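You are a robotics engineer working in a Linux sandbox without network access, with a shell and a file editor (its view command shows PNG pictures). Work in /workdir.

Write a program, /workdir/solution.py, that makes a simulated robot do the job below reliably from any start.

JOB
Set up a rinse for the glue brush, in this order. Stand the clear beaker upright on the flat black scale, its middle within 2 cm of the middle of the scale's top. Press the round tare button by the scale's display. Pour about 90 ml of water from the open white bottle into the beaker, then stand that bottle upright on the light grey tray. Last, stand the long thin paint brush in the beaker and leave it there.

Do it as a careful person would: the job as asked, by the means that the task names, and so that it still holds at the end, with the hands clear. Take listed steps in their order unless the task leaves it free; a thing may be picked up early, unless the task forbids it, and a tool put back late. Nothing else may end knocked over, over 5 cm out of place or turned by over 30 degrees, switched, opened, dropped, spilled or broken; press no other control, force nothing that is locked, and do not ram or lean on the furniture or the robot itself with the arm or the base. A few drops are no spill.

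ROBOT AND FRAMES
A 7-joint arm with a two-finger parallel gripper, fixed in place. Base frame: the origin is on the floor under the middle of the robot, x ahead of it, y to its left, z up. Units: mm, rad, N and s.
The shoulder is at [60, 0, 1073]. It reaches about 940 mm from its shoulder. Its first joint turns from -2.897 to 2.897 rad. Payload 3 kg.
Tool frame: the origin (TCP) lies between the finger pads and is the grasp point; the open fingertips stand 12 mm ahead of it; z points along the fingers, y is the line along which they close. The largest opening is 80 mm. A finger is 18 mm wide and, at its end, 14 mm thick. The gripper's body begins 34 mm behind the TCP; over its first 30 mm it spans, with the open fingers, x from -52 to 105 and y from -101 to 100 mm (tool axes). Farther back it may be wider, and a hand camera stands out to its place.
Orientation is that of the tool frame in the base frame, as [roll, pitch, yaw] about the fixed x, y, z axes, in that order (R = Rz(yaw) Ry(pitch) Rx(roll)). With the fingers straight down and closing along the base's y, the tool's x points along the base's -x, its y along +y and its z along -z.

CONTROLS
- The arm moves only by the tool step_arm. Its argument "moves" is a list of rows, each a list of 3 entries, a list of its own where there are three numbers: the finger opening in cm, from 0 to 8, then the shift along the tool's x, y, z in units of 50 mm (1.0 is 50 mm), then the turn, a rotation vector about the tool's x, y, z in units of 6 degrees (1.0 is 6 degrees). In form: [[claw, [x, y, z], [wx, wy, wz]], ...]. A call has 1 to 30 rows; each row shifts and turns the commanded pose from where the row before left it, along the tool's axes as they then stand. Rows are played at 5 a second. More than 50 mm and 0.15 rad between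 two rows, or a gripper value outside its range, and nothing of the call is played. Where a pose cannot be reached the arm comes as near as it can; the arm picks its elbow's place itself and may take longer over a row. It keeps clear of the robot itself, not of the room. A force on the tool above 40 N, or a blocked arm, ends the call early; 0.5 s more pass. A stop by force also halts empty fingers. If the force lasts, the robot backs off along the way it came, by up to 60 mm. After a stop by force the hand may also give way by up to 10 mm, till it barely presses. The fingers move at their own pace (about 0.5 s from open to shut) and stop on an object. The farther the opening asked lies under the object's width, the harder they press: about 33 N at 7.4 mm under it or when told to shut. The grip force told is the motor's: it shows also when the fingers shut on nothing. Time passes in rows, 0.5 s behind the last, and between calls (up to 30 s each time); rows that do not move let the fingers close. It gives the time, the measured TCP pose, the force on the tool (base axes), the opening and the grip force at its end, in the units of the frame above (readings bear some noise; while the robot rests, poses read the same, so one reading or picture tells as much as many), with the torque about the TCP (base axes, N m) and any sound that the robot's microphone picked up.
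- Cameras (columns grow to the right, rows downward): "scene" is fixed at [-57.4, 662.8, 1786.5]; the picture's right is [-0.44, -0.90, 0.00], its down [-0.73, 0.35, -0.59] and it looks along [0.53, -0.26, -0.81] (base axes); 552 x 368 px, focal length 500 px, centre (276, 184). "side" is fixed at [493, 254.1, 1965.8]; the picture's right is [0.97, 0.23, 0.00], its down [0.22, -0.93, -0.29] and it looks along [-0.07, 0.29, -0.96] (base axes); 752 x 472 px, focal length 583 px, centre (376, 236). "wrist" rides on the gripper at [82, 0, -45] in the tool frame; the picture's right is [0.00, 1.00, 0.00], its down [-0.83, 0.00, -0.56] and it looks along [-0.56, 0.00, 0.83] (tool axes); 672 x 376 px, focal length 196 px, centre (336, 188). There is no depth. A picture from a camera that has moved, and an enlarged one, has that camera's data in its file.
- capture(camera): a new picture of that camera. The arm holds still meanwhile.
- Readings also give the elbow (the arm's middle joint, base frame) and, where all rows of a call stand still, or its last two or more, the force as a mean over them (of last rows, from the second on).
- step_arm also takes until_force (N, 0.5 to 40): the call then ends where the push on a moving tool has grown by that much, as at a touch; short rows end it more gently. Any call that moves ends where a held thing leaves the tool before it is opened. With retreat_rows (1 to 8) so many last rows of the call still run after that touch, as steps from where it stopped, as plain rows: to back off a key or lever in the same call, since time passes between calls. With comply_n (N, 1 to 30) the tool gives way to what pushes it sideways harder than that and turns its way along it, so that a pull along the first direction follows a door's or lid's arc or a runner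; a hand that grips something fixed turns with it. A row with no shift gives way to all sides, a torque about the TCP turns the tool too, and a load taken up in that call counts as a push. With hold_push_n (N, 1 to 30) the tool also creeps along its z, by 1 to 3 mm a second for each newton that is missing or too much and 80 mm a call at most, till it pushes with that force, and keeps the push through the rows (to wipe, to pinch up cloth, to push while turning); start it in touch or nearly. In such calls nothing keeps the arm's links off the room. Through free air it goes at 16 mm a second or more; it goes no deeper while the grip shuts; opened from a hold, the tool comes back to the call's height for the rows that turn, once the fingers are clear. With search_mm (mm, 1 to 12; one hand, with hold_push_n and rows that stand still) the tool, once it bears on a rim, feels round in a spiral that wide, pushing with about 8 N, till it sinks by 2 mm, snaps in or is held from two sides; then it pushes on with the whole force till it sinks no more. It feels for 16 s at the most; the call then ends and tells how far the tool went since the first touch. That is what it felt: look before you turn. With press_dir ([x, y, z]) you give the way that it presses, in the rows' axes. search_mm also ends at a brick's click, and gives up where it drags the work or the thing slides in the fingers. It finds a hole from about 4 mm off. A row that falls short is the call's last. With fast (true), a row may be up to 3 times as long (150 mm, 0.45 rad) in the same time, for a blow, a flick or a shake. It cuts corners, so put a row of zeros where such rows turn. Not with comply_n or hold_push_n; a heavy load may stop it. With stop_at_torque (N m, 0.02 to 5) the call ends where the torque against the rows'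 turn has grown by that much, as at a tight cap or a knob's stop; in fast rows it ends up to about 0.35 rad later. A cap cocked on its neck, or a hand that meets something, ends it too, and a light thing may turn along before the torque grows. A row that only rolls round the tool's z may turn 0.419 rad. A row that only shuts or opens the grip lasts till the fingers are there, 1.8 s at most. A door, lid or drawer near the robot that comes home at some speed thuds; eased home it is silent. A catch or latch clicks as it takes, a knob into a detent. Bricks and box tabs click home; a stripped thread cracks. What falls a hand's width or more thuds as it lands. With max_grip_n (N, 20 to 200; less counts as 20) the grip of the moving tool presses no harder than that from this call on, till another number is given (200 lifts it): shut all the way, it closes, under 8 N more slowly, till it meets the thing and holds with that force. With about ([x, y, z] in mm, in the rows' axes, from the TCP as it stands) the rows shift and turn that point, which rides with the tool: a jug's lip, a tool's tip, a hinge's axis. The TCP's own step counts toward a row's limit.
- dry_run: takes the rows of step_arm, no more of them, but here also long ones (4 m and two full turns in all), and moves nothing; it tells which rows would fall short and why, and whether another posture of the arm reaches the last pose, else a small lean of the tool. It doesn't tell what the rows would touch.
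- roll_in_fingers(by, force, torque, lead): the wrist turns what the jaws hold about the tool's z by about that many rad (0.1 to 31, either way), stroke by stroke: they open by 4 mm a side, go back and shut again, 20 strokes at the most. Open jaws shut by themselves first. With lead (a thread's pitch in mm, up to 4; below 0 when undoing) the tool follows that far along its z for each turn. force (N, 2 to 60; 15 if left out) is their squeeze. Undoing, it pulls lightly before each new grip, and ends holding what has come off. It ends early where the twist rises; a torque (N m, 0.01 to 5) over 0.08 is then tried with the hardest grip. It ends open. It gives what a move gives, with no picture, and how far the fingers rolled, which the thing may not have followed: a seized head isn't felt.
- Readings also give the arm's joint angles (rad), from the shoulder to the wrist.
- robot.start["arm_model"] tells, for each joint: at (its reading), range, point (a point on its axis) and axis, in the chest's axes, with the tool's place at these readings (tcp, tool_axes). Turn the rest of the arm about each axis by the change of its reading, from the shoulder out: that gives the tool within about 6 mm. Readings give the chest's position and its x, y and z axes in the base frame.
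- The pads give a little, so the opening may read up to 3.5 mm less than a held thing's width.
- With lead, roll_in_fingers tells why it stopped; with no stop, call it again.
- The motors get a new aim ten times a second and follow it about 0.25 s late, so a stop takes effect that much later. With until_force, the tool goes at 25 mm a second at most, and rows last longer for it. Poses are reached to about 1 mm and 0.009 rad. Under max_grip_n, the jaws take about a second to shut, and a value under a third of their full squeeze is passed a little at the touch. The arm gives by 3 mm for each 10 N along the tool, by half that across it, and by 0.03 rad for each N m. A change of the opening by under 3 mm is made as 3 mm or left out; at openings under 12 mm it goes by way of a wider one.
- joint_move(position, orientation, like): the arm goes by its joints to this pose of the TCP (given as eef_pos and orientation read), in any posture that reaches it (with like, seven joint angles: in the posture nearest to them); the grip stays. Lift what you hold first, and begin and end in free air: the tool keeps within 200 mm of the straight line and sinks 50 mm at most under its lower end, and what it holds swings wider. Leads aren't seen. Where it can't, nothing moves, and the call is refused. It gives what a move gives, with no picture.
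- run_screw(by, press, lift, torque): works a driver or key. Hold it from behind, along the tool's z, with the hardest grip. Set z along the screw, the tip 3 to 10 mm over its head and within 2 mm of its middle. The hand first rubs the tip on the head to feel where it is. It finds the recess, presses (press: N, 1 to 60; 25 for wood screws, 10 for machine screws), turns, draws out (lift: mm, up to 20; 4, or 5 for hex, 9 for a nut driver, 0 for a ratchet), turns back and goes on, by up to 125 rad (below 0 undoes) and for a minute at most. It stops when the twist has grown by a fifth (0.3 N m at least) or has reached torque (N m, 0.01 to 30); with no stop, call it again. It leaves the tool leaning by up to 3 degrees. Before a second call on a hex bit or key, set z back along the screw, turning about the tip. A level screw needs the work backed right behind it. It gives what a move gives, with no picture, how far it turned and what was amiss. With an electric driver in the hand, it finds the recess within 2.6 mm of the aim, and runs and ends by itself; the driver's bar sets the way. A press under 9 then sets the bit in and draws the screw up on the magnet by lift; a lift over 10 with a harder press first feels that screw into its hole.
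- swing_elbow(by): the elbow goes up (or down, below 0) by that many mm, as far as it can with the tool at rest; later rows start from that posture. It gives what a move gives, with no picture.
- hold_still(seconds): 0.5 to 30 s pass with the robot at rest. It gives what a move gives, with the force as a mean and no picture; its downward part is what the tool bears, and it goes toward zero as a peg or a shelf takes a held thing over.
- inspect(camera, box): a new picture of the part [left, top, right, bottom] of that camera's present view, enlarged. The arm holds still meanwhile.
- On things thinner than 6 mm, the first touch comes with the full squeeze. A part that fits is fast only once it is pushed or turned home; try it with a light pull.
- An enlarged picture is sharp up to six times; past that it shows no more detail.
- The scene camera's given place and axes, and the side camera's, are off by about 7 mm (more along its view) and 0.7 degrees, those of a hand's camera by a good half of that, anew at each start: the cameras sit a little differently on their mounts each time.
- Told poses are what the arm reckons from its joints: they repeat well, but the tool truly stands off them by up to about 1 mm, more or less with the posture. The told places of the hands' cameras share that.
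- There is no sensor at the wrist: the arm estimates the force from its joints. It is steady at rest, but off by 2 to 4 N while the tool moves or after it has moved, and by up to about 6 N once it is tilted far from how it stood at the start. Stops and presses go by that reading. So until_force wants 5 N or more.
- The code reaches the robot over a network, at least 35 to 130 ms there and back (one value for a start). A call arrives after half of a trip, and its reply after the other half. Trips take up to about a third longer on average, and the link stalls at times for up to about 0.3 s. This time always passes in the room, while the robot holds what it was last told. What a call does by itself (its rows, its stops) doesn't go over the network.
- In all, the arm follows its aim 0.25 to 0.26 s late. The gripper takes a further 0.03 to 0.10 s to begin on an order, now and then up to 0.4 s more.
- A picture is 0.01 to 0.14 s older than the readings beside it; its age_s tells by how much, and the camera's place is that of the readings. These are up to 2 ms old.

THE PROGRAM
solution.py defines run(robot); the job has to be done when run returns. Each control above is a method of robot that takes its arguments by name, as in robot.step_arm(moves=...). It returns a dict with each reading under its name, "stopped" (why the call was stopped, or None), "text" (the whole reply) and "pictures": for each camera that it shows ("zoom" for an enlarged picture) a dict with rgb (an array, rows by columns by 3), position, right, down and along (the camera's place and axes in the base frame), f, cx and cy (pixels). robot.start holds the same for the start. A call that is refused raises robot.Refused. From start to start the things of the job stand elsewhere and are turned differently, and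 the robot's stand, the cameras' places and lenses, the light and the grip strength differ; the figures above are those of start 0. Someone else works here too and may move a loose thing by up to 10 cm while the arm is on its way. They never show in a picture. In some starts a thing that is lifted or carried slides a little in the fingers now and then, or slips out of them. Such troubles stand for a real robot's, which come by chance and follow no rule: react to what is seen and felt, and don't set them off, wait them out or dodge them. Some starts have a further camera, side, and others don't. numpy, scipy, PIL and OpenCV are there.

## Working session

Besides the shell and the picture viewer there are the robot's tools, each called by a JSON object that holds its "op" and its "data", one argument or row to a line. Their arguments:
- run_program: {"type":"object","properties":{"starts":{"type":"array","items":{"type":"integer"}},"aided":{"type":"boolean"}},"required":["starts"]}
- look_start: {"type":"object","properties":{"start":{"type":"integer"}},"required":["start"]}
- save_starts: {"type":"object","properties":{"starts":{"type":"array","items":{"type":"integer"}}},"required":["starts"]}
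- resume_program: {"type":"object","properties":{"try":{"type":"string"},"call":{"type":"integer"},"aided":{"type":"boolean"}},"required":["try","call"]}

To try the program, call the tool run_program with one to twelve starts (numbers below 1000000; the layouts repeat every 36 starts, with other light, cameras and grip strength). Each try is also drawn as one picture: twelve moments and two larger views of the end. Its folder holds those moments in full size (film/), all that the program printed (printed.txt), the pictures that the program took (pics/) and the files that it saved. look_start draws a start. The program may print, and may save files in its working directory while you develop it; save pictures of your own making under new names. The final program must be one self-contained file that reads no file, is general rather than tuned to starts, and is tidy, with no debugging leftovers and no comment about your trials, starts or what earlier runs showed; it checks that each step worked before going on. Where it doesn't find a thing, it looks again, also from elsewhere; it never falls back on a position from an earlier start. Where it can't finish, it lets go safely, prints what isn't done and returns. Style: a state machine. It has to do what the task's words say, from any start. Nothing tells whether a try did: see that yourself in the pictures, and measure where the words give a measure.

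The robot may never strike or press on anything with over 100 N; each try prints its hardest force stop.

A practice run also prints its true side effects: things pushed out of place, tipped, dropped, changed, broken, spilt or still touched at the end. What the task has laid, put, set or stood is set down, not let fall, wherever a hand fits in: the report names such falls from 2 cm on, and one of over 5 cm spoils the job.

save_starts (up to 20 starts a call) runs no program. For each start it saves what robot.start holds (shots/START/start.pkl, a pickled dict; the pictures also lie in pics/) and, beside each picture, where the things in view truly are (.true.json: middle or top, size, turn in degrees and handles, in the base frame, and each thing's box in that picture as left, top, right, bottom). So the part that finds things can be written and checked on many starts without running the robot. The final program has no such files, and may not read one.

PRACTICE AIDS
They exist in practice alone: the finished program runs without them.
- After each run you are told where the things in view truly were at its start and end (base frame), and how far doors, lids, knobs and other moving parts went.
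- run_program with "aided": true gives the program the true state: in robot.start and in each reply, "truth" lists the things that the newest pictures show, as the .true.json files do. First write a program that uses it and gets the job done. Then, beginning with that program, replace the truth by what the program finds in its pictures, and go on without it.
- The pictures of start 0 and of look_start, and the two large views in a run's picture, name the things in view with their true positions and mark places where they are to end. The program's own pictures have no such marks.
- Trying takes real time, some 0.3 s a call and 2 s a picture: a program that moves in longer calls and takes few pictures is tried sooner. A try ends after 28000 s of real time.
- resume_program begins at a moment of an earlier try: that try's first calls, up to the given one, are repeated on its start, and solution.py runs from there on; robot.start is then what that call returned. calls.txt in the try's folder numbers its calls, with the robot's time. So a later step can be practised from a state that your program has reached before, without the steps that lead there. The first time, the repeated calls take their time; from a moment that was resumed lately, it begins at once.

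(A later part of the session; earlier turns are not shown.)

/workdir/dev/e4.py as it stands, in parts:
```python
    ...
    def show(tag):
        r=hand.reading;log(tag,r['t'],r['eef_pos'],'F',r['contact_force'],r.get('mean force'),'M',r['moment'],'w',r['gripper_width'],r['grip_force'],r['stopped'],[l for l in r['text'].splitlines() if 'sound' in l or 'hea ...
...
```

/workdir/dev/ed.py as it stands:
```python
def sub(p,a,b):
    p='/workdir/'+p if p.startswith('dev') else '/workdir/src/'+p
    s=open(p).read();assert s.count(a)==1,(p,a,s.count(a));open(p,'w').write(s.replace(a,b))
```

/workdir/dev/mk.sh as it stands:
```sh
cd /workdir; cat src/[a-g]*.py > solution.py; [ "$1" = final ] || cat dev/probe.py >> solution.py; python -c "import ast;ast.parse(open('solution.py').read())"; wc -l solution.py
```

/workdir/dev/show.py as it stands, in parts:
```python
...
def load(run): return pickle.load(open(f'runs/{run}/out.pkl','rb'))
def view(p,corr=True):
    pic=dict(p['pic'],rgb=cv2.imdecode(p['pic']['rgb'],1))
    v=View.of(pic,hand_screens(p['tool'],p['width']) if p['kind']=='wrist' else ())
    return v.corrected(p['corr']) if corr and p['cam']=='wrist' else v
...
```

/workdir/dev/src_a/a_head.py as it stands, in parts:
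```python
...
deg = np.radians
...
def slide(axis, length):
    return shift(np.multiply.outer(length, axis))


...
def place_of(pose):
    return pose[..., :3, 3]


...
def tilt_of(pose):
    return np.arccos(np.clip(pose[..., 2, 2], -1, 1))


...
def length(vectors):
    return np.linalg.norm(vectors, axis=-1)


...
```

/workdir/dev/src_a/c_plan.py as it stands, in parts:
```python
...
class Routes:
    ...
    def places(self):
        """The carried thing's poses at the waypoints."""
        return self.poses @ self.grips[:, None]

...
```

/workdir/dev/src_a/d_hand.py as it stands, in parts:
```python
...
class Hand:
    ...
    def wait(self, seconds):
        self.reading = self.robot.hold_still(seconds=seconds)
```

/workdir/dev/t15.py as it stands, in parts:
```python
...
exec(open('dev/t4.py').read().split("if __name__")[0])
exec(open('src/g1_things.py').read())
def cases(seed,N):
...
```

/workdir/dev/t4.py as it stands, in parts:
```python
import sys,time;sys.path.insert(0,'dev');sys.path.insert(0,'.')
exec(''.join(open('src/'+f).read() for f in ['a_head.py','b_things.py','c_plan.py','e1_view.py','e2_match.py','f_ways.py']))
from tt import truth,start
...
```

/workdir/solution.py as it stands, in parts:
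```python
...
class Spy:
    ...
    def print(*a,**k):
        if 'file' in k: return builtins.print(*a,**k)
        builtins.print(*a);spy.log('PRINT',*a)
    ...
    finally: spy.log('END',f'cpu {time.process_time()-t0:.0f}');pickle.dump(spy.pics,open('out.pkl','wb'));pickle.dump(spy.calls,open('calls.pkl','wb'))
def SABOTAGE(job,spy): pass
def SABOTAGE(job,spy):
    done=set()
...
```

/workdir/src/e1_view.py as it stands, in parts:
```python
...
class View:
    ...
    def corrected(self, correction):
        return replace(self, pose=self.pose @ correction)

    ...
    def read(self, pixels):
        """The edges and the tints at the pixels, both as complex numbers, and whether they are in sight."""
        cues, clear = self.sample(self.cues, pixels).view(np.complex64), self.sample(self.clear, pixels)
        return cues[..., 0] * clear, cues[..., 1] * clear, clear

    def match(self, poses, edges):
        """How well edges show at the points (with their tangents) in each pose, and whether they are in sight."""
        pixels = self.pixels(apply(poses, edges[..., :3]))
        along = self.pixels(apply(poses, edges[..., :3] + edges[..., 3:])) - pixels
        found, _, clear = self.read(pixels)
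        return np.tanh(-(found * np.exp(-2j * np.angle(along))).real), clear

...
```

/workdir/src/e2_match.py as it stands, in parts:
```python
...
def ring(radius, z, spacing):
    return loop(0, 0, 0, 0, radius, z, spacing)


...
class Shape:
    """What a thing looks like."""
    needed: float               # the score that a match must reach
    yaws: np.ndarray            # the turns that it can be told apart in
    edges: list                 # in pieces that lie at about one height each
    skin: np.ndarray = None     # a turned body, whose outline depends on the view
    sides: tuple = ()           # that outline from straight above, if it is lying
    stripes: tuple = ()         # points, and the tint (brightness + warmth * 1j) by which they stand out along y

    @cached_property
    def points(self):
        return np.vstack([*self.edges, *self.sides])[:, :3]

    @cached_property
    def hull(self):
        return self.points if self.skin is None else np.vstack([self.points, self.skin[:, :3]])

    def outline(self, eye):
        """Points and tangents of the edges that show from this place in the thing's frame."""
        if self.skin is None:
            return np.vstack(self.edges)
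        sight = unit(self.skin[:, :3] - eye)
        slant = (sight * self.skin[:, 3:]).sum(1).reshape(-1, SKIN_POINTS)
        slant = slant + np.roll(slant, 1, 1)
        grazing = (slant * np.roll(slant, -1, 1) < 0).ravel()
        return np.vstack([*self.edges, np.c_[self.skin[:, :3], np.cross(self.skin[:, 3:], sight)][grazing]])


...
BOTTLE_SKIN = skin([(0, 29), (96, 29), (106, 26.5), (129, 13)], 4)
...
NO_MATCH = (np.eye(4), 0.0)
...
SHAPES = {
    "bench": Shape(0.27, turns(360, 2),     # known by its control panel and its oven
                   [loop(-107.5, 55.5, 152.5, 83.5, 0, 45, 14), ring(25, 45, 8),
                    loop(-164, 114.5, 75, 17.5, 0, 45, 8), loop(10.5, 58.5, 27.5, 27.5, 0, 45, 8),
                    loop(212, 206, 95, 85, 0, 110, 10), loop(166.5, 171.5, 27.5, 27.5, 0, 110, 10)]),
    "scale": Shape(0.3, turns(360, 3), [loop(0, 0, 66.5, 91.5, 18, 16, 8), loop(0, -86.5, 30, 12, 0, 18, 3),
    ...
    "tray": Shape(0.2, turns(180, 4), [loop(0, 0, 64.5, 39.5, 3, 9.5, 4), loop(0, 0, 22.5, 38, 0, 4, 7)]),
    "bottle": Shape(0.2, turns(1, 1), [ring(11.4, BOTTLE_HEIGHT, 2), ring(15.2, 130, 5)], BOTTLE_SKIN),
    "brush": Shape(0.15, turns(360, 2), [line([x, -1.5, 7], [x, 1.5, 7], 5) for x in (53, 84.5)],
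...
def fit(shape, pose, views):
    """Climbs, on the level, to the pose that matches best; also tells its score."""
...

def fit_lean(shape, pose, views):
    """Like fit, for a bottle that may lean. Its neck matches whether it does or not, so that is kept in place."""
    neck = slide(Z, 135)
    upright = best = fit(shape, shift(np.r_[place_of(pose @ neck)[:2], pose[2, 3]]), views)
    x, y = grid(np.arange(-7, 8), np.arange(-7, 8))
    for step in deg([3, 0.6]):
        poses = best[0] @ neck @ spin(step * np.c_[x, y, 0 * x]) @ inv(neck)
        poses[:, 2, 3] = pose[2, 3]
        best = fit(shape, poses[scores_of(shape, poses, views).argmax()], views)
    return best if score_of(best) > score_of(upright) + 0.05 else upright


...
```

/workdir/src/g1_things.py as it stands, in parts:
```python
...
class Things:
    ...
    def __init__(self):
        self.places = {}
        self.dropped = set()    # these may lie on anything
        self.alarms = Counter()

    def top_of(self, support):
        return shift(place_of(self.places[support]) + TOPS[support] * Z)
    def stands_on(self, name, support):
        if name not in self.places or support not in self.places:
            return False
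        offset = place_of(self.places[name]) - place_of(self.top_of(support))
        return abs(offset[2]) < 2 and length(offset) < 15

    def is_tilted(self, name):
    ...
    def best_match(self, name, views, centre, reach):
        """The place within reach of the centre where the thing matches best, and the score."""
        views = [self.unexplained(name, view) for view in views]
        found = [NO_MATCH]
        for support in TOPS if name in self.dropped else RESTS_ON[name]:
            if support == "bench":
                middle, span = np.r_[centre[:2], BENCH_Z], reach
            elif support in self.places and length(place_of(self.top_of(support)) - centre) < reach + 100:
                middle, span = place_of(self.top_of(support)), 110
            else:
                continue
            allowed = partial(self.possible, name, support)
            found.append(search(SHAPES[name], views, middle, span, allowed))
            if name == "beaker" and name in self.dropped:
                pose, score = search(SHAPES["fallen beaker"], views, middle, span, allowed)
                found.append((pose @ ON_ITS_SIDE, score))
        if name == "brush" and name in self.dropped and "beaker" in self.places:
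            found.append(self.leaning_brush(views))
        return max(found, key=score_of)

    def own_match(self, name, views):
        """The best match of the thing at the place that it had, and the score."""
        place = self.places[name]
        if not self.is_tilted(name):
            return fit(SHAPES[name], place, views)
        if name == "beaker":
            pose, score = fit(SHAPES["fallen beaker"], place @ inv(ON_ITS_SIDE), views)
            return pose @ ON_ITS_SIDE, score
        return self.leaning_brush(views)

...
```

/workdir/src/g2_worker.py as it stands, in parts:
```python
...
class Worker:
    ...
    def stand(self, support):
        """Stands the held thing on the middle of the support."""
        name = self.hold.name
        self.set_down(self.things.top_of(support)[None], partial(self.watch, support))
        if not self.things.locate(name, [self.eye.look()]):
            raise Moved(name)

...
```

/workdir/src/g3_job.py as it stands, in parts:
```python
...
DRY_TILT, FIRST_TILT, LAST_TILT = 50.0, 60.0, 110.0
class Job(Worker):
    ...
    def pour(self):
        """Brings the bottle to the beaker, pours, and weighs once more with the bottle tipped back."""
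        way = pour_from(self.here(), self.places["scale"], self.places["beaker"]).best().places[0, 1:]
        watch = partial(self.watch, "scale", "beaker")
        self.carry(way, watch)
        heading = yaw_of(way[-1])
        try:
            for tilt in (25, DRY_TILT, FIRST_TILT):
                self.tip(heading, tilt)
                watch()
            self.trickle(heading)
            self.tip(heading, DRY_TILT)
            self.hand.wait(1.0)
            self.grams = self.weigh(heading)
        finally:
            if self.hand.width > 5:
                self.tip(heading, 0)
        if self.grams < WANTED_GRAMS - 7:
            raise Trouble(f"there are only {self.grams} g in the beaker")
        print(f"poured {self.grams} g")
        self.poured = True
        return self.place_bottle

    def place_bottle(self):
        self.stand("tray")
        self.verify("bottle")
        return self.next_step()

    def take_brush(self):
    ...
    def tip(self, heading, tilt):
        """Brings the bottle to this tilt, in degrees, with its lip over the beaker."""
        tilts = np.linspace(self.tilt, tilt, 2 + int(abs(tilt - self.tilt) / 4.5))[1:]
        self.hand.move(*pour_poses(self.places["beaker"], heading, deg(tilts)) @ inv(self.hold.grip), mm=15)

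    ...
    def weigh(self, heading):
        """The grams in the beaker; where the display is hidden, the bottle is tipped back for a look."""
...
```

```bash
cd /workdir; cat src/c_plan.py src/d_hand.py src/f_ways.py
```

```text
# ---------------------------------------------------------------- planning

class Arm:
    """The arm's kinematics, for batches of postures."""

    def __init__(self, start):
        model = start["arm_model"]
        chest = shift(start["chest position"])
        chest[:3, :3] = np.transpose(start["chest axes"])
        self.at = np.array(model["at"])
        self.low, self.high = np.transpose(model["range"])
        self.points = apply(chest, model["point"])
        self.axes = unit(np.array(model["axis"]) @ chest[:3, :3].T)
        self.crosses = [np.cross(np.eye(3), axis) for axis in self.axes]
        self.tool = shift(model["tcp"])
        self.tool[:3, :3] = Rotation.from_matrix(np.transpose(model["tool_axes"])).as_matrix()
        self.tool = chest @ self.tool
        self.shoulder = self.points[0]

    def forward(self, joints):
        """The tool's poses, and a point and the axis of each joint."""
        frame = shift(np.zeros((len(joints), 3)))
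        points, axes = [], []
        for point, axis, cross, angle in zip(self.points, self.axes, self.crosses, (joints - self.at).T):
            points.append(frame[:, :3, :3] @ point + place_of(frame))
            axes.append(frame[:, :3, :3] @ axis)
            angle = angle[:, None, None]
            frame[:, :3, :3] = frame[:, :3, :3] @ (np.eye(3) + np.sin(angle) * cross
                                                   + (1 - np.cos(angle)) * (cross @ cross))
            frame[:, :3, 3] = points[-1] - frame[:, :3, :3] @ point
        return frame @ self.tool, np.stack(points, 1), np.stack(axes, 1)

    def approach(self, joints, goals, rounds):
        """Steps to the goals by the least joint motion, as the arm itself does; also tells the miss."""
        for _ in range(rounds):
            tool, points, axes = self.forward(joints)
            miss = np.concatenate([(place_of(goals) - place_of(tool)) / 300,
                                   (tool[:, :3, :3] @ rotation_between(tool, goals)[..., None])[..., 0]], 1)
            effect = np.concatenate([np.cross(axes, place_of(tool)[:, None] - points) / 300, axes], 2)
            normal = np.swapaxes(effect, 1, 2) @ effect + 4e-4 * np.eye(6)
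            step = (effect @ np.linalg.solve(normal, miss[..., None]))[..., 0]
            step /= np.maximum(abs(step).max(1, keepdims=True) / 0.5, 1)
            joints = np.clip(joints + step, self.low, self.high)
        return joints, length(miss)

    def postures(self, goals, near):
        """Elbow-up postures that reach the goals, with the number of the goal that each reaches."""
        swing, forearm, wrist = grid((-0.7, 0.0, 0.7), (-1.6, 0.0, 1.6), (-2.6, 0.6))
        seeds = np.stack([swing, 0.3 + 0 * swing, -swing, 1.8 + 0 * swing, forearm, 1 + 0 * swing, wrist], 1)
        which = np.repeat(np.arange(len(goals)), len(seeds) + 1)
        joints = np.tile(np.vstack([seeds, near]), (len(goals), 1))
        offset = place_of(goals)[which] - self.shoulder
        fresh = np.arange(len(joints)) % (len(seeds) + 1) < len(seeds)
        joints[fresh, 0] += np.arctan2(offset[fresh, 1], offset[fresh, 0])
        joints, miss = self.approach(joints, goals[which], 22)
        elbow = self.forward(joints)[1][:, 3]
        good = (miss < 2e-3) & (elbow[:, 2] > self.shoulder[2] + 60) & (self.room(joints) > 0.1)
        _, first = np.unique(np.c_[which, np.round(joints[:, 4:] / 0.5)][good], axis=0, return_index=True)
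        return joints[good][first], which[good][first]

    def room(self, joints):
        """How far the tightest joint is from the end of its range."""
        return np.minimum(joints - self.low, self.high - joints).min(-1)

    def balls(self, joints):
        """The tool's poses, and balls that stand for the forearm, the wrist and the hand."""
        tool, points, axes = self.forward(joints)
        elbow, wrist, across, out = points[:, 3], points[:, 5], axes[:, 5], tool[:, :3, 2]
        head = place_of(tool) - 207 * out
        centres = [elbow, wrist - 240 * axes[:, 4], wrist - 140 * axes[:, 4] + 70 * across,
                   wrist + 60 * across, wrist, (wrist + head) / 2, head + 10 * out, head - 38 * out]
        radii = np.broadcast_to([[70], [65], [45], [62], [58], [50], [50], [50]], (len(joints), 8, 1))
        links = np.concatenate([np.stack(centres, 1), radii], 2)
        return tool, np.concatenate([links, moved_balls(tool, HAND_BALLS)], 1)


@dataclass
class Leg:
    """What the hand does on one leg of a route."""
    opening: float
    target: str = ""        # the thing that is handled: no obstacle at all
    carried: bool = False
    touches: tuple = ()     # what the fingers and the carried thing may touch

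    def touching(self, *names):
        return replace(self, touches=names)


class Planner:
    """Knows the arm and the places of all things, and tells how near the one comes to the others."""

    def __init__(self, arm, places):
        self.arm, self.places = arm, places

    def gap(self, tools, body, leg, grips=None):
        """The least clearance of the body's balls, the fingers and what they carry; flat things need less of it."""
        tip = moved_balls(tools, finger_balls(leg.opening))
        if leg.carried:
            tip = np.concatenate([tip, moved_balls(tools @ grips, BALLS[leg.target])], 1)
        others = {name: pose for name, pose in self.places.items() if name != leg.target}
        near = {name: gap_to_solids(tip, {name: pose}) for name, pose in others.items()}
        near["top"] = lowest(tip) - BENCH_Z
        gaps = [gap_to_solids(body, others), lowest(body) - BENCH_Z]
        for name in near.keys() - set(leg.touches):
            gaps.append(near[name] + 25 * (near[name] > 7) * (name in ("top", *FLAT)))
        outer = np.concatenate([body[:, -len(HAND_BALLS):], tip], 1)
        gaps.append((length(outer[..., :2] - self.arm.shoulder[:2]) - outer[..., 3]).min(1) - COLUMN_RADIUS)
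        return np.min(gaps, 0)

    def from_here(self, joints, pose, grip):
        """The one route that is where the arm is."""
        return Routes(self, joints[None], joints[None], pose[None, None], grip[None], np.full(1, FAR), np.zeros(1))

    def from_anywhere(self, goals, joints):
        """Routes that begin at the goals in any posture, with the number of each one's goal."""
        postures, which = self.arm.postures(goals, joints)
        if not len(which):
            raise Trouble("the place is out of reach")
        way = postures - joints
        gap = np.min([self.gap(*self.arm.balls(joints + share * way), Leg(OPEN))
                      for share in np.linspace(0.2, 1, 5)], 0)
        effort = 0.3 * abs(way).max(1) + 0.08 * abs(way).sum(1)
        return Routes(self, postures, postures, goals[which, None], goals[which], gap - 15, effort), which


@dataclass
class Routes:
    """A batch of motions through their waypoints, played on the model, with what each one costs."""
    planner: Planner
    first: np.ndarray       # the joints at the first waypoint
    joints: np.ndarray      # and at the last
    poses: np.ndarray
    grips: np.ndarray       # the carried thing's pose in the tool's frame
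    gap: np.ndarray         # the least clearance on the way
    effort: np.ndarray

    def __len__(self):
        return len(self.joints)

    def __getitem__(self, which):
        return Routes(self.planner, self.first[which], self.joints[which], self.poses[which],
                      self.grips[which], self.gap[which], self.effort[which])

    @property
    def last(self):
        return self.poses[:, -1]

    @property
    def places(self):
        """The carried thing's poses at the waypoints."""
        return self.poses @ self.grips[:, None]

    @property
    def cost(self):
        tightness = 40 / np.maximum(self.gap, 1) + 0.02 * np.maximum(40 - self.gap, 0)
        return np.where(self.gap > 1, self.effort + tightness, np.inf)

    def best(self, count=1):
        order = np.argsort(self.cost)[:count]
        order = order[np.isfinite(self.cost[order])]
        if not len(order):
            raise Trouble("no clear way was found")
        return self[order]

    def fork(self, *ranges):
        """A copy of each route for each combination of the values, and the values of each copy."""
        which, *values = grid(np.arange(len(self)), *ranges)
        return self[which], *values

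    def charged(self, effort):
        return replace(self, effort=self.effort + effort)

    def to(self, goals, leg):
        """The routes, led on straight to the goals."""
        arm = self.planner.arm
        joints, gap, effort = self.joints.copy(), self.gap.copy(), self.effort.copy()
        steps = between(self.last, goals, 30, 0.2)
        for poses in steps:
            live = np.isfinite(effort) & (gap > 1)
            if not live.any():
                break
            reached, miss = arm.approach(joints[live], poses[live], 3)
            stride, room = abs(reached - joints[live]).max(1), arm.room(reached)
            strain = 8 * np.maximum(0.35 - room, 0) ** 2 + 2 * np.maximum(0.8 - reached[:, 3], 0)
            fails = (miss > 0.01) | (stride > 0.45) | (room < 0.05)
            effort[live] += np.where(fails, np.inf, 0.25 * stride + strain / len(steps))
            gap[live] = np.minimum(gap[live], self.planner.gap(*arm.balls(reached), leg, self.grips[live]))
            joints[live] = reached
        poses = np.concatenate([self.poses, steps[-1][:, None]], 1)
        return replace(self, joints=joints, poses=poses, gap=gap, effort=effort)

    def carry(self, places, leg):
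        """The routes, led on so that the carried thing goes through these poses."""
        routes = self
        for place in places:
            routes = routes.to(place @ inv(self.grips), leg)
        return routes

    def lift(self, heights, leg):
        """The routes, led straight up till all of the carried thing is at these heights or higher."""
        foot = lowest(moved_balls(self.places[:, -1], BALLS[leg.target]))
        return self.to(raised(self.last, np.maximum(heights - foot, 0)), leg.touching("top", *SOLIDS))


# ------------------------------------------------------------------- moving

class Hand:
    """Moves the tool, and keeps its aim: the pose that it was last told to take, kept from drifting."""

    def __init__(self, robot):
        self.robot = robot
        self.reading = robot.start
        self.aim = self.pose
        self.opening = OPEN

    @property
    def pose(self):
        pose = shift(self.reading["eef_pos"])
        pose[:3, :3] = Rotation.from_euler("xyz", self.reading["orientation"]).as_matrix()
        return pose

    @property
    def joints(self):
        return np.array(self.reading["joint angles"])

    @property
    def width(self):
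        return self.reading["gripper_width"]

    def settle(self, aim):
        """Takes the new aim if the tool has got there, else the tool's pose; tells which."""
        miss = place_of(self.pose) - place_of(aim)
        arrived = not self.reading["stopped"] and length(miss) < 6 and length(rotation_between(self.pose, aim)) < 0.05
        self.aim = shift(miss / 2) @ aim if arrived else self.pose
        return arrived

    def play(self, rows, aim, **options):
        """Plays the rows that lead to aim; tells whether the tool got there."""
        try:
            self.reading = self.robot.step_arm(moves=rows, **options)
        except self.robot.Refused as refusal:
            raise Trouble(f"the arm can't move so ({refusal})")
        return self.settle(aim)

    def run(self, goals, mm, rad, **options):
        """Goes straight from goal to goal; tells whether it got to the last one."""
        poses = [self.aim]
        for goal in goals:
            poses += between(poses[-1], goal, mm, rad)
        rows = [[self.opening / 10, (place_of(inv(a) @ b) / 50).tolist(),
                 (rotation_between(a, b) / deg(6)).tolist()] for a, b in zip(poses, poses[1:])]
        return all(self.play(rows[i:i + 30], poses[min(i + 30, len(rows))], **options)
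                   for i in range(0, len(rows), 30))

    def move(self, *goals, mm=35.0, rad=0.13):
        if not self.run(goals, mm, rad):
            raise Trouble(f"the arm stopped short ({self.reading['stopped']})")

    def feel(self, goal, force, mm=1.5):
        """Creeps towards the goal till it meets something; tells whether it did."""
        return not self.run([goal], mm, 0.05, until_force=force)

    def grip(self, opening):
        self.opening = opening
        self.play([[opening / 10, [0, 0, 0], [0, 0, 0]]] * 2, self.aim)

    def swing_to(self, pose, joints):
        """Goes by the joints to the pose, in that posture; tells whether the arm found a way."""
        orientation = Rotation.from_matrix(pose[:3, :3]).as_euler("xyz")
        try:
            self.reading = self.robot.joint_move(position=place_of(pose).tolist(),
                                                 orientation=orientation.tolist(), like=joints.tolist())
        except self.robot.Refused:
            return False
        self.settle(pose)
        return True

    def wait(self, seconds):
        self.reading = self.robot.hold_still(seconds=seconds)


# ---------------------------------------------------------- ways to do each step

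TRAVEL_Z = 1210.0
STAND_OFF = 110.0
HEADINGS = turns(360, 10)
CARRY_HEIGHTS = BENCH_Z + np.array([38.0, 70.0, 105.0, 180.0])

POUR_TILTS = deg([0, 25, 50, 65, 80, 100])
LIP_HEIGHTS = [93, 88, 58, 32, 20, 21]      # over the beaker's rim, at these tilts
LIP_SHORT = [80, 45, 12, 7, 6, 4]           # of the beaker's middle; the stream arcs forward
BRUSH_LEANS = deg([18, 25])                 # going in, and as it is let go


def aloft(planner, poses):
    """The poses, brought to where the arm can swing freely."""
    offset = (place_of(poses) - planner.arm.shoulder) * [1, 1, 0]
    high = poses.copy()
    high[..., :3, 3] = planner.arm.shoulder + unit(offset) * np.clip(length(offset), 400, 580)[..., None]
    high[..., 2, 3] = np.maximum(TRAVEL_Z, poses[..., 2, 3])
    return high


def carrying(name):
    return Leg(WIDTHS[name], name, carried=True)


def facing(place, tool):
    """The pose of a round thing, turned about its axis so that its x lies on the hand camera's side."""
    across = (inv(place) @ tool)[..., :2, 1]
    return place @ turn(Z, np.arctan2(across[..., 0], -across[..., 1]))


def beaker_grasps(beaker):
    """Grasps round the beaker under its rim, with the drawback of each; if it is lying, a little over its axis."""
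    lying = tilt_of(beaker) > 1
    if lying:
        headings, tilts = grid([0.0, np.pi], deg([-32, -42, -52, 58, 68]))
    else:
        headings, tilts = grid(HEADINGS, deg([0, 15, -15, 30, -30, 42, -42]))
    depths = np.minimum(34 / np.cos(tilts) - 29 * np.tan(abs(tilts)) - 6, 20)
    return raised(beaker @ slide(Z, BEAKER_HEIGHT - depths) @ hand_axes(headings, tilts), 5 * lying), abs(tilts)


def bottle_grasps(bottle):
    """Slanting grasps under the shoulder, from which the hand camera looks into the mouth."""
    return backed(bottle @ slide(Z, 83) @ hand_axes(HEADINGS, deg(60)), 3.5), 0 * HEADINGS


def brush_grasps(brush):
    """Grasps across the handle, best with the fingers slanting towards the bristles and the camera over them."""
    back, headings, tilts = grid([14.0, 38.0, 62.0, 80.0, 96.0], [0, np.pi], deg([55, 38, 25, 5, -20, -40]))
    heights = 1 + 12 * np.cos(tilts) + 9 * abs(np.sin(tilts))
    grasps = brush @ slide(X, -back) @ slide(Z, heights) @ hand_axes(headings, tilts)
    return grasps, back / 30 + headings / 2 + 2 * abs(tilts * np.cos(headings) - deg(25))


def tare_presses(scale):
    """Poses in which the lowest part of the shut fingertips just touches the tare button."""
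    headings, tilts = grid(HEADINGS[::2], deg([0, 25, -25]))
    button = shift(apply(scale, [TARE_BUTTON])[0])
    return backed(button @ hand_axes(headings, tilts) @ slide(X, 8 * np.sign(tilts)), 12), 4 * abs(tilts)


def reach_for(planner, joints, grasps, drawbacks, leg):
    """Routes from aloft, by way of a stand-off behind or above, to the grasps that leave room for the hand."""
    roomy = planner.gap(grasps, moved_balls(grasps, HAND_BALLS), leg) > 1
    if not roomy.any():
        raise Trouble(f"there is no room for the hand at the {leg.target}")
    grasps, drawbacks = grasps[roomy], drawbacks[roomy]
    routes, which = planner.from_anywhere(aloft(planner, backed(grasps, STAND_OFF)), joints)
    routes, above = routes.fork([0, 1])
    which = np.repeat(which, 2)
    near = raised(backed(grasps[which], STAND_OFF * (1 - above)), STAND_OFF * above)
    routes = routes.charged(drawbacks[which] + 0.3 * above).to(near, Leg(leg.opening)).to(grasps[which], leg)
    place = planner.places[leg.target]
    if leg.target in ROUND:
        place = facing(place, routes.last)
    return replace(routes, grips=inv(routes.last) @ place)


def take_off(routes, heights, leg):
    """The routes, led up to these heights, where the carried thing is then turned right side up."""
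    routes = routes.charged((heights - CARRY_HEIGHTS[0]) / 25).lift(heights, leg)
    place, pivot = routes.places[:, -1], shift(place_of(routes.last))
    upright = pivot @ spin(unit(np.cross(place[:, :3, 2], Z)) * tilt_of(place)[:, None]) @ inv(pivot) @ place
    return routes.carry([raised(upright, heights - upright[:, 2, 3])], leg)


def set_on(routes, name, spots):
    """Routes that carry the thing, as low as they can, to one of the spots, set it down there and draw back."""
    leg = carrying(name)
    headings = [0.0] if name == "brush" else HEADINGS[::2]
    routes, which, headings, heights = routes.fork(np.arange(len(spots)), headings, CARRY_HEIGHTS)
    places = spots[which] @ turn(Z, headings)
    routes = take_off(routes, heights, leg).carry([raised(places, heights - places[:, 2, 3])], leg)
    routes = routes.carry([places], leg.touching("top", *FLAT))
    return routes.to(backed(routes.last, STAND_OFF), Leg(OPENINGS[name], name, touches=("top", *FLAT)))


def pour_poses(beaker, heading, tilt):
    """The poses of the bottle, tilted towards heading with its lip over the beaker."""
    short, height = np.interp(tilt, POUR_TILTS, LIP_SHORT), np.interp(tilt, POUR_TILTS, LIP_HEIGHTS)
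    lip = shift(place_of(beaker)) @ turn(Z, heading) @ slide(X, -short) @ slide(Z, BEAKER_HEIGHT + height)
    return lip @ turn(Y, tilt) @ shift([-NECK_RADIUS, 0, -BOTTLE_HEIGHT])


def pour_from(routes, scale, beaker):
    """Routes that carry the bottle to the beaker and can tilt it there, best with the display in the camera's view."""
    leg = carrying("bottle")
    routes, headings, heights = routes.fork(HEADINGS, CARRY_HEIGHTS[:3])
    poses = [pour_poses(beaker, headings, tilt) for tilt in POUR_TILTS]
    routes = routes.charged(np.interp(np.sin(headings - yaw_of(scale)), [0.1, 0.5, 1], [4, 0.3, 0]))
    routes = take_off(routes, heights, leg).carry([raised(poses[0], heights - CARRY_HEIGHTS[0]), poses[0]], leg)
    tilted = routes.carry(poses[1:], leg.touching("beaker"))
    return replace(routes, gap=tilted.gap, effort=tilted.effort)


def brush_poses(beaker, heading, lean, drawn):
    """The brush's poses across the beaker's middle, bristles down and towards heading, drawn out by so much."""
    floor = 3.5
    middle = (BEAKER_HEIGHT + floor) / 2
    return (shift(place_of(beaker) + middle * Z) @ turn(Z, heading) @ turn(Y, np.pi / 2 - lean)
            @ slide(X, (middle - floor - 2) / np.cos(lean) - BRUSH_HALF - drawn) @ slide(Z, -BRUSH_AXIS))


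def lean_in(routes, beaker):
    """Routes that bring the brush level over the beaker, turn it down, dip it in, lean it and draw back."""
    leg = carrying("brush")
    routes, headings, heights = routes.fork(HEADINGS, CARRY_HEIGHTS[[1, 3]])
    over = shift(place_of(beaker)) @ turn(Z, headings) @ shift([-50, 0, BEAKER_HEIGHT + 65])
    over = raised(over, np.maximum(heights - over[:, 2, 3], 0))
    routes = take_off(routes, heights, leg).carry([over, brush_poses(beaker, headings, BRUSH_LEANS[0], 115)], leg)
    inside = [brush_poses(beaker, headings, lean, 0) for lean in BRUSH_LEANS]
    routes = routes.carry(inside, leg.touching("top", "beaker", "scale"))
    return routes.to(backed(routes.last, STAND_OFF), Leg(OPENINGS["brush"], "brush", touches=("beaker",)))


def plan_pick(planner, joints, name, grasps, errand):
    """The best route to a grasp of the thing from which its errand can be done."""
    place = planner.places[name]
    leg = Leg(OPENINGS[name], name, touches=("top", *FLAT) if place[2, 3] > BENCH_Z + 2 else ("top",))
    routes = reach_for(planner, joints, *grasps(place), leg).best(144)
    plans = []
    for start in range(0, len(routes), 24):
        errands = errand(routes[start:start + 24])
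        if np.isfinite(errands.cost).any():
            plans.append(errands.best())
            if plans[-1].gap[0] > 12:
                break
    if not plans:
        raise Trouble(f"there is no clear way to take the {name}")
    return min(plans, key=lambda plan: plan.cost[0])
```

```bash
cd /workdir; cat dev/w14.py; cat dev/ed.py; ls runs | tail -20
```

```text
exec(open('dev/show.py').read().split("if __name__")[0])
runs=[f.split('/')[1] for f in sorted(glob.glob('runs/030*/out.pkl')+glob.glob('runs/029*/out.pkl')+glob.glob('runs/02[245]*/out.pkl'))][::-1]
for run in runs[int(sys.argv[1])::2]:
    P=[p for p in load(run) if p['kind']=='wrist'];out=[]
    i=0
    while i<len(P)-2:
        G=P[i:i+3]
        if all(g['held'] is None and g['tool'][2,3]>1200 for g in G) and G[2]['n']-G[0]['n']==6 and G[0]['state'] in('check','recover','place_bottle') and 'bottle' in G[2]['places'] and length((place_of(G[1]['tool'])-place_of(G[2]['places']['bottle']))[:2])<220:
            T=Things();T.places.update(G[2]['places']);vs=[view(g) for g in G];t=G[2]['T']['bottle'];t0=time.time()
            a=T.own_match('bottle',vs);b=T.best_match('bottle',vs,place_of(T.places['bottle']),130);m=max(a,b,key=score_of);t0=time.time()
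            p,s=fit_lean(SHAPES['bottle'],m[0],vs)
            out.append(f"[{G[0]['n']} up {m[1]:.2f} -> {s:.2f} tilt {np.degrees(tilt_of(p)):.1f}/{t['tilt']} err {apply(p,[[0,0,74]])[0]-t['centre']}]");i+=3
        else: i+=1
    print(run,*out,flush=True)
def sub(p,a,b):
    p='/workdir/'+p if p.startswith('dev') else '/workdir/src/'+p
    s=open(p).read();assert s.count(a)==1,(p,a,s.count(a));open(p,'w').write(s.replace(a,b))
025_start71
026_start157848
026_start199299
026_start219655
026_start352902
026_start353869
026_start386364
026_start483621
026_start49291
026_start543484
026_start552472
026_start69656
026_start822064
029_start15
029_start24
029_start25
029_start552472
030_start10
030_start25
030_start552472
```

```bash
cd /workdir; cat > /tmp/e1.py <<'EOF'
exec(open('dev/ed.py').read())
sub('e2_match.py', '''def fit_lean(shape, pose, views):
    """Like fit, for a bottle that may lean. Its neck matches whether it does or not, so that is kept in place."""
    neck = slide(Z, 135)
    upright = best''', '''def with_lean(shape, match, views):
    """The match, improved by a lean about the shape's neck if it has one; that takes several views."""
    if not shape.neck or len(views) < 2 or match is NO_MATCH:
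        return match
    pose, neck = match[0], slide(Z, shape.neck)
    upright = best''')
sub('e2_match.py', '''    stripes: tuple = ()         # points, and the tint (brightness + warmth * 1j) by which they stand out along y
''', '''    stripes: tuple = ()         # points, and the tint (brightness + warmth * 1j) by which they stand out along y
    neck: float = 0.0           # the height of a part that matches well even if the thing leans
''')
sub('e2_match.py', '''ring(15.2, 130, 5)], BOTTLE_SKIN),''', '''ring(15.2, 130, 5)], BOTTLE_SKIN, neck=135),''')
sub('g1_things.py', '''        return max(found, key=score_of)

    def own_match''', '''        return with_lean(SHAPES[name], max(found, key=score_of), views)

    def own_match''')
sub('g1_things.py', '''            return fit(SHAPES[name], place, views)
''', '''            return with_lean(SHAPES[name], fit(SHAPES[name], place, views), views)
''')
sub('g1_things.py', '''        self.alarms = Counter()
''', '''        self.alarms = Counter()
        self.leeway = deg(2)    # how far a standing thing may lean
''')
sub('g1_things.py', '''        return abs(offset[2]) < 2 and length(offset) < 15
''', '''        return abs(offset[2]) < 2 and length(offset) < 15 and tilt_of(self.places[name]) < self.leeway
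''')
sub('g3_job.py', '''    def place_bottle(self):
        self.stand("tray")
''', '''    def place_bottle(self):
        """Stands the bottle on the tray; on its rim or ribs it may lean, which is judged more mildly at each go."""
        self.things.leeway += deg(2)
        self.stand("tray")
''')
sub('g3_job.py', '''            self.tip(heading, DRY_TILT)
            self.hand.wait(1.0)
            self.grams = self.weigh(heading)
''', '''            self.tip(heading, min(FIRST_TILT, self.tilt))
            self.hand.wait(1.0)
            with suppress(Moved):
                self.grams = self.weigh(heading)
''')
EOF
python /tmp/e1.py; grep -n "grams" runs/030_start10/log.txt | tail -30; grep -n "grams" runs/029_start24/log.txt | tail -30
```

```text
56:[122 149s]   grams 0.0 scene 80.0
57:[126 151s]   grams 0.0 scene 82.5
58:[130 153s]   grams 6.5 scene 85.0
59:[134 155s]   grams 18.3 scene 87.0
60:[138 158s]   grams 34.3 scene 89.0
61:[142 160s]   grams 49.4 scene 90.7
84:[199 230s]   grams 64.5 scene 84.0
85:[203 232s]   grams 64.5 scene 84.8
86:[207 234s]   grams 64.5 scene 85.6
87:[211 237s]   grams 64.5 scene 86.4
88:[215 239s]   grams 64.5 scene 87.2
89:[219 241s]   grams 64.5 scene 88.0
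90:[223 243s]   grams 64.5 scene 88.8
91:[227 245s]   grams 64.5 scene 89.6
92:[231 248s]   grams 64.5 scene 90.4
93:[235 250s]   grams 64.8 scene 91.2
94:[239 252s]   grams 68.8 scene 92.0
95:[243 254s]   grams 73.8 scene 92.6
96:[247 256s]   grams 77.2 scene 93.1
97:[251 258s]   grams 81.5 scene 93.5
98:[255 260s]   grams 85.0 scene 93.8
99:[258 262s]   grams 87.0 scene 94.1
100:[261 263s]   grams 88.1 scene 94.4
101:[266 267s]   grams None scene 50.0
102:[270 269s]   grams None scene 25.0
103:[274 272s]   grams None scene 0.0
128:[346 354s]   grams None scene 50.0
129:[350 356s]   grams None scene 25.0
130:[354 358s]   grams None scene 0.0
157:[420 437s]   grams 89.4 wrist 50.0
31:[57 90s]   grams 0.0 scene 
47:[90 123s]   grams 0.0 scene 62.5
48:[94 125s]   grams 0.0 scene 65.0
49:[98 127s]   grams 0.0 scene 67.5
50:[102 129s]   grams 0.0 scene 70.0
51:[106 131s]   grams 0.0 scene 72.5
52:[110 133s]   grams 0.0 scene 75.0
53:[114 136s]   grams 0.0 scene 77.5
54:[118 138s]   grams 0.0 scene 80.0
55:[122 140s]   grams 6.8 scene 82.5
56:[126 142s]   grams 21.5 scene 84.5
57:[130 144s]   grams 36.4 scene 86.5
58:[134 146s]   grams 52.6 scene 88.2
59:[138 148s]   grams 66.5 scene 89.3
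60:[142 150s]   grams 76.3 scene 90.1
61:[146 152s]   grams 83.2 scene 90.5
62:[149 153s]   grams 85.3 scene 90.8
63:[152 154s]   grams 87.9 scene 91.1
64:[155 155s]   grams 90.2 scene 91.4
65:[158 160s]   grams 92.4 scene 50.0
```

```bash
cd /workdir; cat > /tmp/e2.py <<'EOF'
exec(open('dev/ed.py').read())
sub('g3_job.py', 'self.tip(heading, min(FIRST_TILT, self.tilt))', 'self.tip(heading, FIRST_TILT)')
EOF
python /tmp/e2.py
python - <<'EOF'
s=open('/workdir/runs/030_start10/solution.py').read()
i=s.rindex('def SABOTAGE(job,spy):\n    done=set()')
open('/workdir/dev/sab_rim.py','w').write(s[i:])
print(s[i:])
EOF
sh dev/mk.sh; cat dev/show.py | head -40; ls runs/*/out.pkl | wc -l
```

```text
def SABOTAGE(job,spy):
    done=set()
    W=Job.weigh
    def weigh(self,h):
        g=W(self,h)
        if g>40 and 'a' not in done:
            done.add('a');spy.log('SABOTAGE swivel');self.hold.planned=self.hold.planned@turn(Y,deg(7))
        return g
    Job.weigh=weigh
    S=Worker.set_down
    def set_down(self,spots,look):
        if self.hold.name=='bottle' and self.poured and 'b' not in done:
            done.add('b');spy.log('SABOTAGE rim')
            F=self.hand.feel;t=self.places['tray'];off=shift(t[:3,:3]@[12,30 if job.bearing(place_of(t))>0.9 else 20,0])
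            def feel(goal,force,mm=1.5):
                self.hand.move(off@self.hand.aim);self.hand.feel=F
                return F(off@goal,force,mm)
            self.hand.feel=feel
        return S(self,spots,look)
    Worker.set_down=set_down

1824 solution.py
"""show.py run n1 n2 ...: wrist pictures with the believed outlines drawn"""
import sys,pickle,glob,time
exec(''.join(open(f).read() for f in sorted(glob.glob('src/[a-g]*.py'))))
np.set_printoptions(precision=1,suppress=True,linewidth=200)
NM={'beaker':'beaker','scale':'bench scale','bottle':'rinse water bottle','tray':'parts tray','brush':'small paint brush'}
def load(run): return pickle.load(open(f'runs/{run}/out.pkl','rb'))
def view(p,corr=True):
    pic=dict(p['pic'],rgb=cv2.imdecode(p['pic']['rgb'],1))
    v=View.of(pic,hand_screens(p['tool'],p['width']) if p['kind']=='wrist' else ())
    return v.corrected(p['corr']) if corr and p['cam']=='wrist' else v
def draw(v,things,k=1.5):
    im=cv2.resize(v.rgb,None,fx=k,fy=k,interpolation=cv2.INTER_CUBIC)
    for name,pose,col in things:
        o=SHAPES[name].outline(place_of(np.linalg.inv(pose)@v.pose))
        for q in v.pixels(apply(pose,o[:,:3])): cv2.circle(im,(int(q.real*k),int(q.imag*k)),1,col,-1)
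    return im
def sheet(ims,cols=2,fn='dev/out.png'):
    h,w=ims[0].shape[:2];ims=[cv2.resize(i,(w,h)) for i in ims]
    while len(ims)%cols: ims.append(ims[0]*0)
    Image=__import__('PIL.Image').Image
    Image.fromarray(np.vstack([np.hstack(ims[i:i+cols]) for i in range(0,len(ims),cols)])).save(fn)
if __name__=='__main__': pass
86
```

```bash
cd /workdir; cat > dev/w15.py <<'EOF'
exec(open('dev/show.py').read().split("if __name__")[0])
runs=[f.split('/')[1] for f in sorted(glob.glob('runs/0[123]*/out.pkl'))][::-1]
seen=set()
for run in runs[int(sys.argv[1])::2]:
  try:
    A=load(run)
    P=[p for p in A if p['kind']=='wrist'];S=[]
    for p in P:
        if p['state']!='survey': break
        S.append(p)
    nxt=P[len(S)]
    if 'bottle' not in nxt['places'] or len(S)<3: continue
    vs=[view(p,False).corrected(nxt['corr']) for p in S]
    m=fit(SHAPES['bottle'],nxt['places']['bottle'],vs);t0=time.time()
    p,s=with_lean(SHAPES['bottle'],m,vs)
    print(run,len(S),f"{m[1]:.2f} {s:.2f} tilt {np.degrees(tilt_of(p)):.1f} moved {length(place_of(p)-place_of(m[0])):.1f} {time.time()-t0:.1f}s",flush=True)
  except Exception as e: print(run,'ERR',repr(e)[:80])
EOF
(OMP_NUM_THREADS=1 python dev/w15.py 0 > /tmp/a0.txt &  OMP_NUM_THREADS=1 python dev/w15.py 1 > /tmp/a1.txt; wait); cat /tmp/a0.txt /tmp/a1.txt | awk '{print $1,$2,$3,$4,$6,$8,$9}' | column -c 200
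```

```text
bash: column: command not found
```

```bash
cd /workdir; cat /tmp/a0.txt /tmp/a1.txt | awk '{print $1,$2,$3,$4,$6,$8,$9}' | paste - - - 
```

```text
030_start552472 6 0.45 0.45 0.0 0.0 0.1s	030_start10 6 0.44 0.44 0.0 0.0 0.1s	029_start25 6 0.44 0.44 0.0 0.0 0.1s
029_start15 6 0.35 0.35 0.0 0.0 0.1s	025_start70 6 0.45 0.45 0.0 0.0 0.1s	025_start68 6 0.46 0.46 0.0 0.0 0.1s
025_start65 6 0.49 0.49 0.0 0.0 0.1s	025_start54 6 0.34 0.34 0.0 0.0 0.1s	024_start46 6 0.54 0.54 0.0 0.0 0.2s
024_start43 6 0.45 0.45 0.0 0.0 0.1s	024_start41 6 0.47 0.47 0.0 0.0 0.1s	024_start38 6 0.38 0.38 0.0 0.0 0.1s
022_start26 6 0.46 0.46 0.0 0.0 0.1s	022_start23 6 0.46 0.46 0.0 0.0 0.2s	022_start19 6 0.41 0.41 0.0 0.0 0.1s
022_start15 6 0.35 0.35 0.0 0.0 0.1s	021_start25 6 0.44 0.44 0.0 0.0 0.1s	021_start13 6 0.50 0.50 0.0 0.0 0.1s
020_start4 6 0.50 0.50 0.0 0.0 0.1s	020_start13 6 0.51 0.51 0.0 0.0 0.1s	019_start9 6 0.51 0.51 0.0 0.0 0.1s
019_start13 6 0.50 0.50 0.0 0.0 0.1s	018_start9 6 0.51 0.51 0.0 0.0 0.1s	018_start30 6 0.54 0.54 0.0 0.0 0.1s
018_start27 6 0.52 0.52 0.0 0.0 0.1s	018_start13 6 0.50 0.50 0.0 0.0 0.1s	016_start4 6 0.51 0.51 0.0 0.0 0.1s
016_start21 6 0.52 0.52 0.0 0.0 0.1s	015_start7 6 0.46 0.46 0.0 0.0 0.1s	015_start2 6 0.43 0.43 0.0 0.0 0.1s
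015_start10 6 0.43 0.43 0.0 0.0 0.1s	014_start6 6 0.49 0.49 0.0 0.0 0.1s	014_start2 6 0.42 0.42 0.0 0.0 0.1s
013_start4 6 0.52 0.52 0.0 0.0 0.1s	011_start4 6 0.52 0.52 0.0 0.0 0.1s	010_start33 ERR TypeError("string indices be not 'str'")
010_start25 ERR TypeError("string indices be not 'str'")	010_start17 ERR TypeError("string indices be not 'str'")	010_start0 ERR TypeError("string indices be not 'str'")
030_start25 6 0.45 0.45 0.0 0.0 0.1s	029_start552472 6 0.45 0.45 0.0 0.0 0.1s	029_start24 6 0.51 0.51 0.0 0.0 0.1s
025_start71 6 0.47 0.47 0.0 0.0 0.1s	025_start69 6 0.46 0.46 0.0 0.0 0.1s	025_start67 6 0.43 0.43 0.0 0.0 0.1s
025_start63 6 0.57 0.57 0.0 0.0 0.1s	025_start53 6 0.53 0.53 0.0 0.0 0.1s	024_start44 6 0.40 0.40 0.0 0.2 0.1s
024_start42 6 0.50 0.50 0.0 0.0 0.1s	024_start39 6 0.51 0.51 0.0 0.0 0.1s	024_start24 6 0.51 0.51 0.0 0.0 0.1s
022_start24 6 0.52 0.52 0.0 0.0 0.1s	022_start20 6 0.52 0.52 0.0 0.0 0.1s	022_start16 6 0.48 0.48 0.0 0.0 0.1s
022_start12 6 0.53 0.53 0.0 0.0 0.1s	021_start22 6 0.42 0.42 0.0 0.0 0.1s	021_start11 6 0.48 0.48 0.0 0.0 0.1s
020_start28 6 0.39 0.39 0.0 0.0 0.1s	020_start1 6 0.46 0.46 0.0 0.0 0.1s	019_start4 6 0.51 0.51 0.0 0.0 0.1s
019_start1 6 0.46 0.46 0.0 0.0 0.1s	018_start32 6 0.49 0.49 0.0 0.0 0.1s	018_start28 5 0.41 0.41 0.0 0.0 0.1s
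018_start14 6 0.50 0.50 0.0 0.0 0.1s	018_start0 6 0.56 0.56 0.0 0.0 0.1s	016_start32 6 0.49 0.49 0.0 0.0 0.1s
016_start1 6 0.47 0.47 0.0 0.0 0.1s	015_start4 6 0.51 0.51 0.0 0.0 0.1s	015_start11 6 0.49 0.49 0.0 0.0 0.1s
015_start1 6 0.47 0.46 0.0 0.0 0.1s	014_start3 6 0.55 0.55 0.0 0.0 0.1s	014_start1 6 0.47 0.47 0.0 0.0 0.1s
012_start4 6 0.51 0.51 0.0 0.0 0.1s	010_start9 ERR TypeError("string indices be not 'str'")	010_start28 ERR TypeError("string indices be not 'str'")
010_start18 ERR TypeError("string indices be not 'str'")	010_start13 ERR TypeError("string indices be not 'str'")	
```

```bash
cd /workdir; sh dev/mk.sh; cat dev/sab_rim.py >> solution.py; tail -3 solution.py
```

```text
1824 solution.py
            self.hand.feel=feel
        return S(self,spots,look)
    Worker.set_down=set_down
```

{"op": "run_program", "data": {
  "starts": [552472,25,10],
  "aided": true
}}

```text
start 552472: the program ran to its end; ended at 585 s after 586 calls; force stops 0; side effects: none; picture: runs/031_start552472/film.png
truly, at the start (base frame, mm): beaker middle [441.0, 468.0, 938.0], turned 1.0 degrees; bench scale middle [672.0, 371.0, 909.0], turned -4.0 degrees; bench scale tare button middle [721.0, 281.0, 919.0], slid to -0.0 (shut 0.0, open 2.0); rinse water bottle middle [350.0, 343.0, 974.0], turned 13.0 degrees; parts tray middle [166.0, 612.0, 905.0], turned -61.0 degrees; small paint brush middle [268.0, 484.0, 905.0], turned -165.0 degrees; red emergency stop button middle [320.0, 667.0, 965.0], slid to 0.0 (shut 0.0, open 6.0)
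truly, at the end (base frame, mm): beaker middle [672.0, 371.0, 956.0], turned 20.0 degrees; bench scale middle [672.0, 371.0, 909.0], turned -3.0 degrees; bench scale tare button middle [721.0, 281.0, 919.0], slid to -0.0 (shut 0.0, open 2.0); rinse water bottle middle [164.0, 609.0, 980.0], turned 128.0 degrees; parts tray middle [166.0, 612.0, 905.0], turned -62.0 degrees; small paint brush middle [660.0, 404.0, 1018.0], turned -70.0 degrees; lid middle [552.0, 127.0, 908.0], turned -45.0 degrees; purple start button middle [622.0, 608.0, 1015.0], slid to -0.0 (shut 0.0, open 3.0); cure time dial middle [559.0, 672.0, 1019.0], turned to 0.0 degrees (shut 0.0, open 110.0); curing drawer middle [584.0, 633.0, 927.0], slid to 0.0 (shut 0.0, open 115.0)
truly, parts that move: bench scale tare button slides from 0 (shut) to 2 (open) mm: -0 at the start, -0 to 1.5 on the way, -0 at the end; red emergency stop button slides from 0 (shut) to 6 (open) mm: 0 at the start, 0 to 0 on the way, 0 at the end; purple start button slides from 0 (shut) to 3 (open) mm: -0 at the start, -0 to -0 on the way, -0 at the end; cure time dial turns from 0 (shut) to 110 (open) degrees: 0 at the start, 0 to 0 on the way, 0 at the end; curing drawer slides from 0 (shut) to 115 (open) mm: 0 at the start, 0 to 0 on the way, 0 at the end; main switch turns from 0 (shut) to 90 (open) degrees: 90 at the start, 90 to 90 on the way, 90 at the end; blue reset button slides from 0 (shut) to 3 (open) mm: -0 at the start, -0 to -0 on the way, -0 at the end; conveyor switch turns from 0 (shut) to 70 (open) degrees: 0 at the start, 0 to 0 on the way, 0 at the end
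take_beaker: the beaker isn't where it was
pour: the bottle has swivelled in the fingers
pour: the scale isn't where it was
poured 93.0 g
all done

start 25: the program ran to its end; ended at 464 s after 428 calls; force stops 0; side effects: none; picture: runs/031_start25/film.png
truly, at the start (base frame, mm): beaker middle [426.0, -160.0, 938.0], turned 159.0 degrees; bench scale middle [705.0, -224.0, 909.0], turned -51.0 degrees; bench scale tare button middle [672.0, -321.0, 919.0], slid to -0.0 (shut 0.0, open 2.0); rinse water bottle middle [469.0, 153.0, 974.0], turned 89.0 degrees; parts tray middle [475.0, 362.0, 905.0], turned 14.0 degrees; small paint brush middle [370.0, 200.0, 905.0], turned -90.0 degrees; lid middle [430.0, -300.0, 908.0], turned -90.0 degrees
truly, at the end (base frame, mm): beaker middle [706.0, -225.0, 956.0], turned 129.0 degrees; bench scale middle [705.0, -224.0, 909.0], turned -51.0 degrees; bench scale tare button middle [672.0, -321.0, 919.0], slid to -0.0 (shut 0.0, open 2.0); rinse water bottle middle [475.0, 361.0, 981.0], turned -130.0 degrees; parts tray middle [475.0, 362.0, 905.0], turned 14.0 degrees; small paint brush middle [741.0, -219.0, 1018.0], turned -170.0 degrees; purple start button middle [820.0, -10.0, 1015.0], slid to -0.0 (shut 0.0, open 3.0); lid middle [430.0, -300.0, 908.0], turned -90.0 degrees; cure time dial middle [820.0, 80.0, 1019.0], turned to 0.0 degrees (shut 0.0, open 110.0); curing drawer middle [810.0, 35.0, 927.0], slid to 0.0 (shut 0.0, open 115.0)
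truly, parts that move: bench scale tare button slides from 0 (shut) to 2 (open) mm: -0 at the start, -0 to 1.5 on the way, -0 at the end; purple start button slides from 0 (shut) to 3 (open) mm: -0 at the start, -0 to -0 on the way, -0 at the end; cure time dial turns from 0 (shut) to 110 (open) degrees: 0 at the start, 0 to 0 on the way, 0 at the end; curing drawer slides from 0 (shut) to 115 (open) mm: 0 at the start, 0 to 0 on the way, 0 at the end; red emergency stop button slides from 0 (shut) to 6 (open) mm: 0 at the start, 0 to 0 on the way, 0 at the end; main switch turns from 0 (shut) to 90 (open) degrees: 90 at the start, 90 to 90 on the way, 90 at the end; conveyor switch turns from 0 (shut) to 70 (open) degrees: 0 at the start, 0 to 0 on the way, 0 at the end; blue reset button slides from 0 (shut) to 3 (open) mm: -0 at the start, -0 to -0 on the way, -0 at the end
pour: the bottle has swivelled in the fingers
poured 89.4 g
all done

start 10: the program ran to its end; ended at 490 s after 469 calls; force stops 0; side effects: none; picture: runs/031_start10/film.png
truly, at the start (base frame, mm): beaker middle [541.0, 408.0, 938.0], turned 100.0 degrees; bench scale middle [692.0, 245.0, 909.0], turned 1.0 degrees; bench scale tare button middle [749.0, 160.0, 919.0], slid to -0.0 (shut 0.0, open 2.0); rinse water bottle middle [407.0, 298.0, 974.0], turned 179.0 degrees; parts tray middle [305.0, 409.0, 905.0], turned 30.0 degrees; small paint brush middle [117.0, 565.0, 905.0], turned -41.0 degrees; lid middle [587.0, 92.0, 908.0], turned -45.0 degrees
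truly, at the end (base frame, mm): beaker middle [694.0, 239.0, 956.0], turned 70.0 degrees; bench scale middle [692.0, 245.0, 909.0], turned 1.0 degrees; bench scale tare button middle [749.0, 160.0, 919.0], slid to -0.0 (shut 0.0, open 2.0); rinse water bottle middle [304.0, 409.0, 981.0], turned 88.0 degrees; parts tray middle [305.0, 409.0, 905.0], turned 30.0 degrees; small paint brush middle [676.0, 270.0, 1018.0], turned -59.0 degrees; lid middle [587.0, 92.0, 908.0], turned -45.0 degrees; purple start button middle [658.0, 573.0, 1015.0], slid to -0.0 (shut 0.0, open 3.0)
truly, parts that move: bench scale tare button slides from 0 (shut) to 2 (open) mm: -0 at the start, -0 to 1.5 on the way, -0 at the end; purple start button slides from 0 (shut) to 3 (open) mm: -0 at the start, -0 to -0 on the way, -0 at the end; cure time dial turns from 0 (shut) to 110 (open) degrees: 0 at the start, 0 to 0 on the way, 0 at the end; curing drawer slides from 0 (shut) to 115 (open) mm: 0 at the start, 0 to 0 on the way, 0 at the end; red emergency stop button slides from 0 (shut) to 6 (open) mm: 0 at the start, 0 to 0 on the way, 0 at the end; main switch turns from 0 (shut) to 90 (open) degrees: 90 at the start, 90 to 90 on the way, 90 at the end; conveyor switch turns from 0 (shut) to 70 (open) degrees: 0 at the start, 0 to 0 on the way, 0 at the end; blue reset button slides from 0 (shut) to 3 (open) mm: -0 at the start, -0 to -0 on the way, -0 at the end
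pour: the bottle has swivelled in the fingers
poured 90.5 g
all done
```

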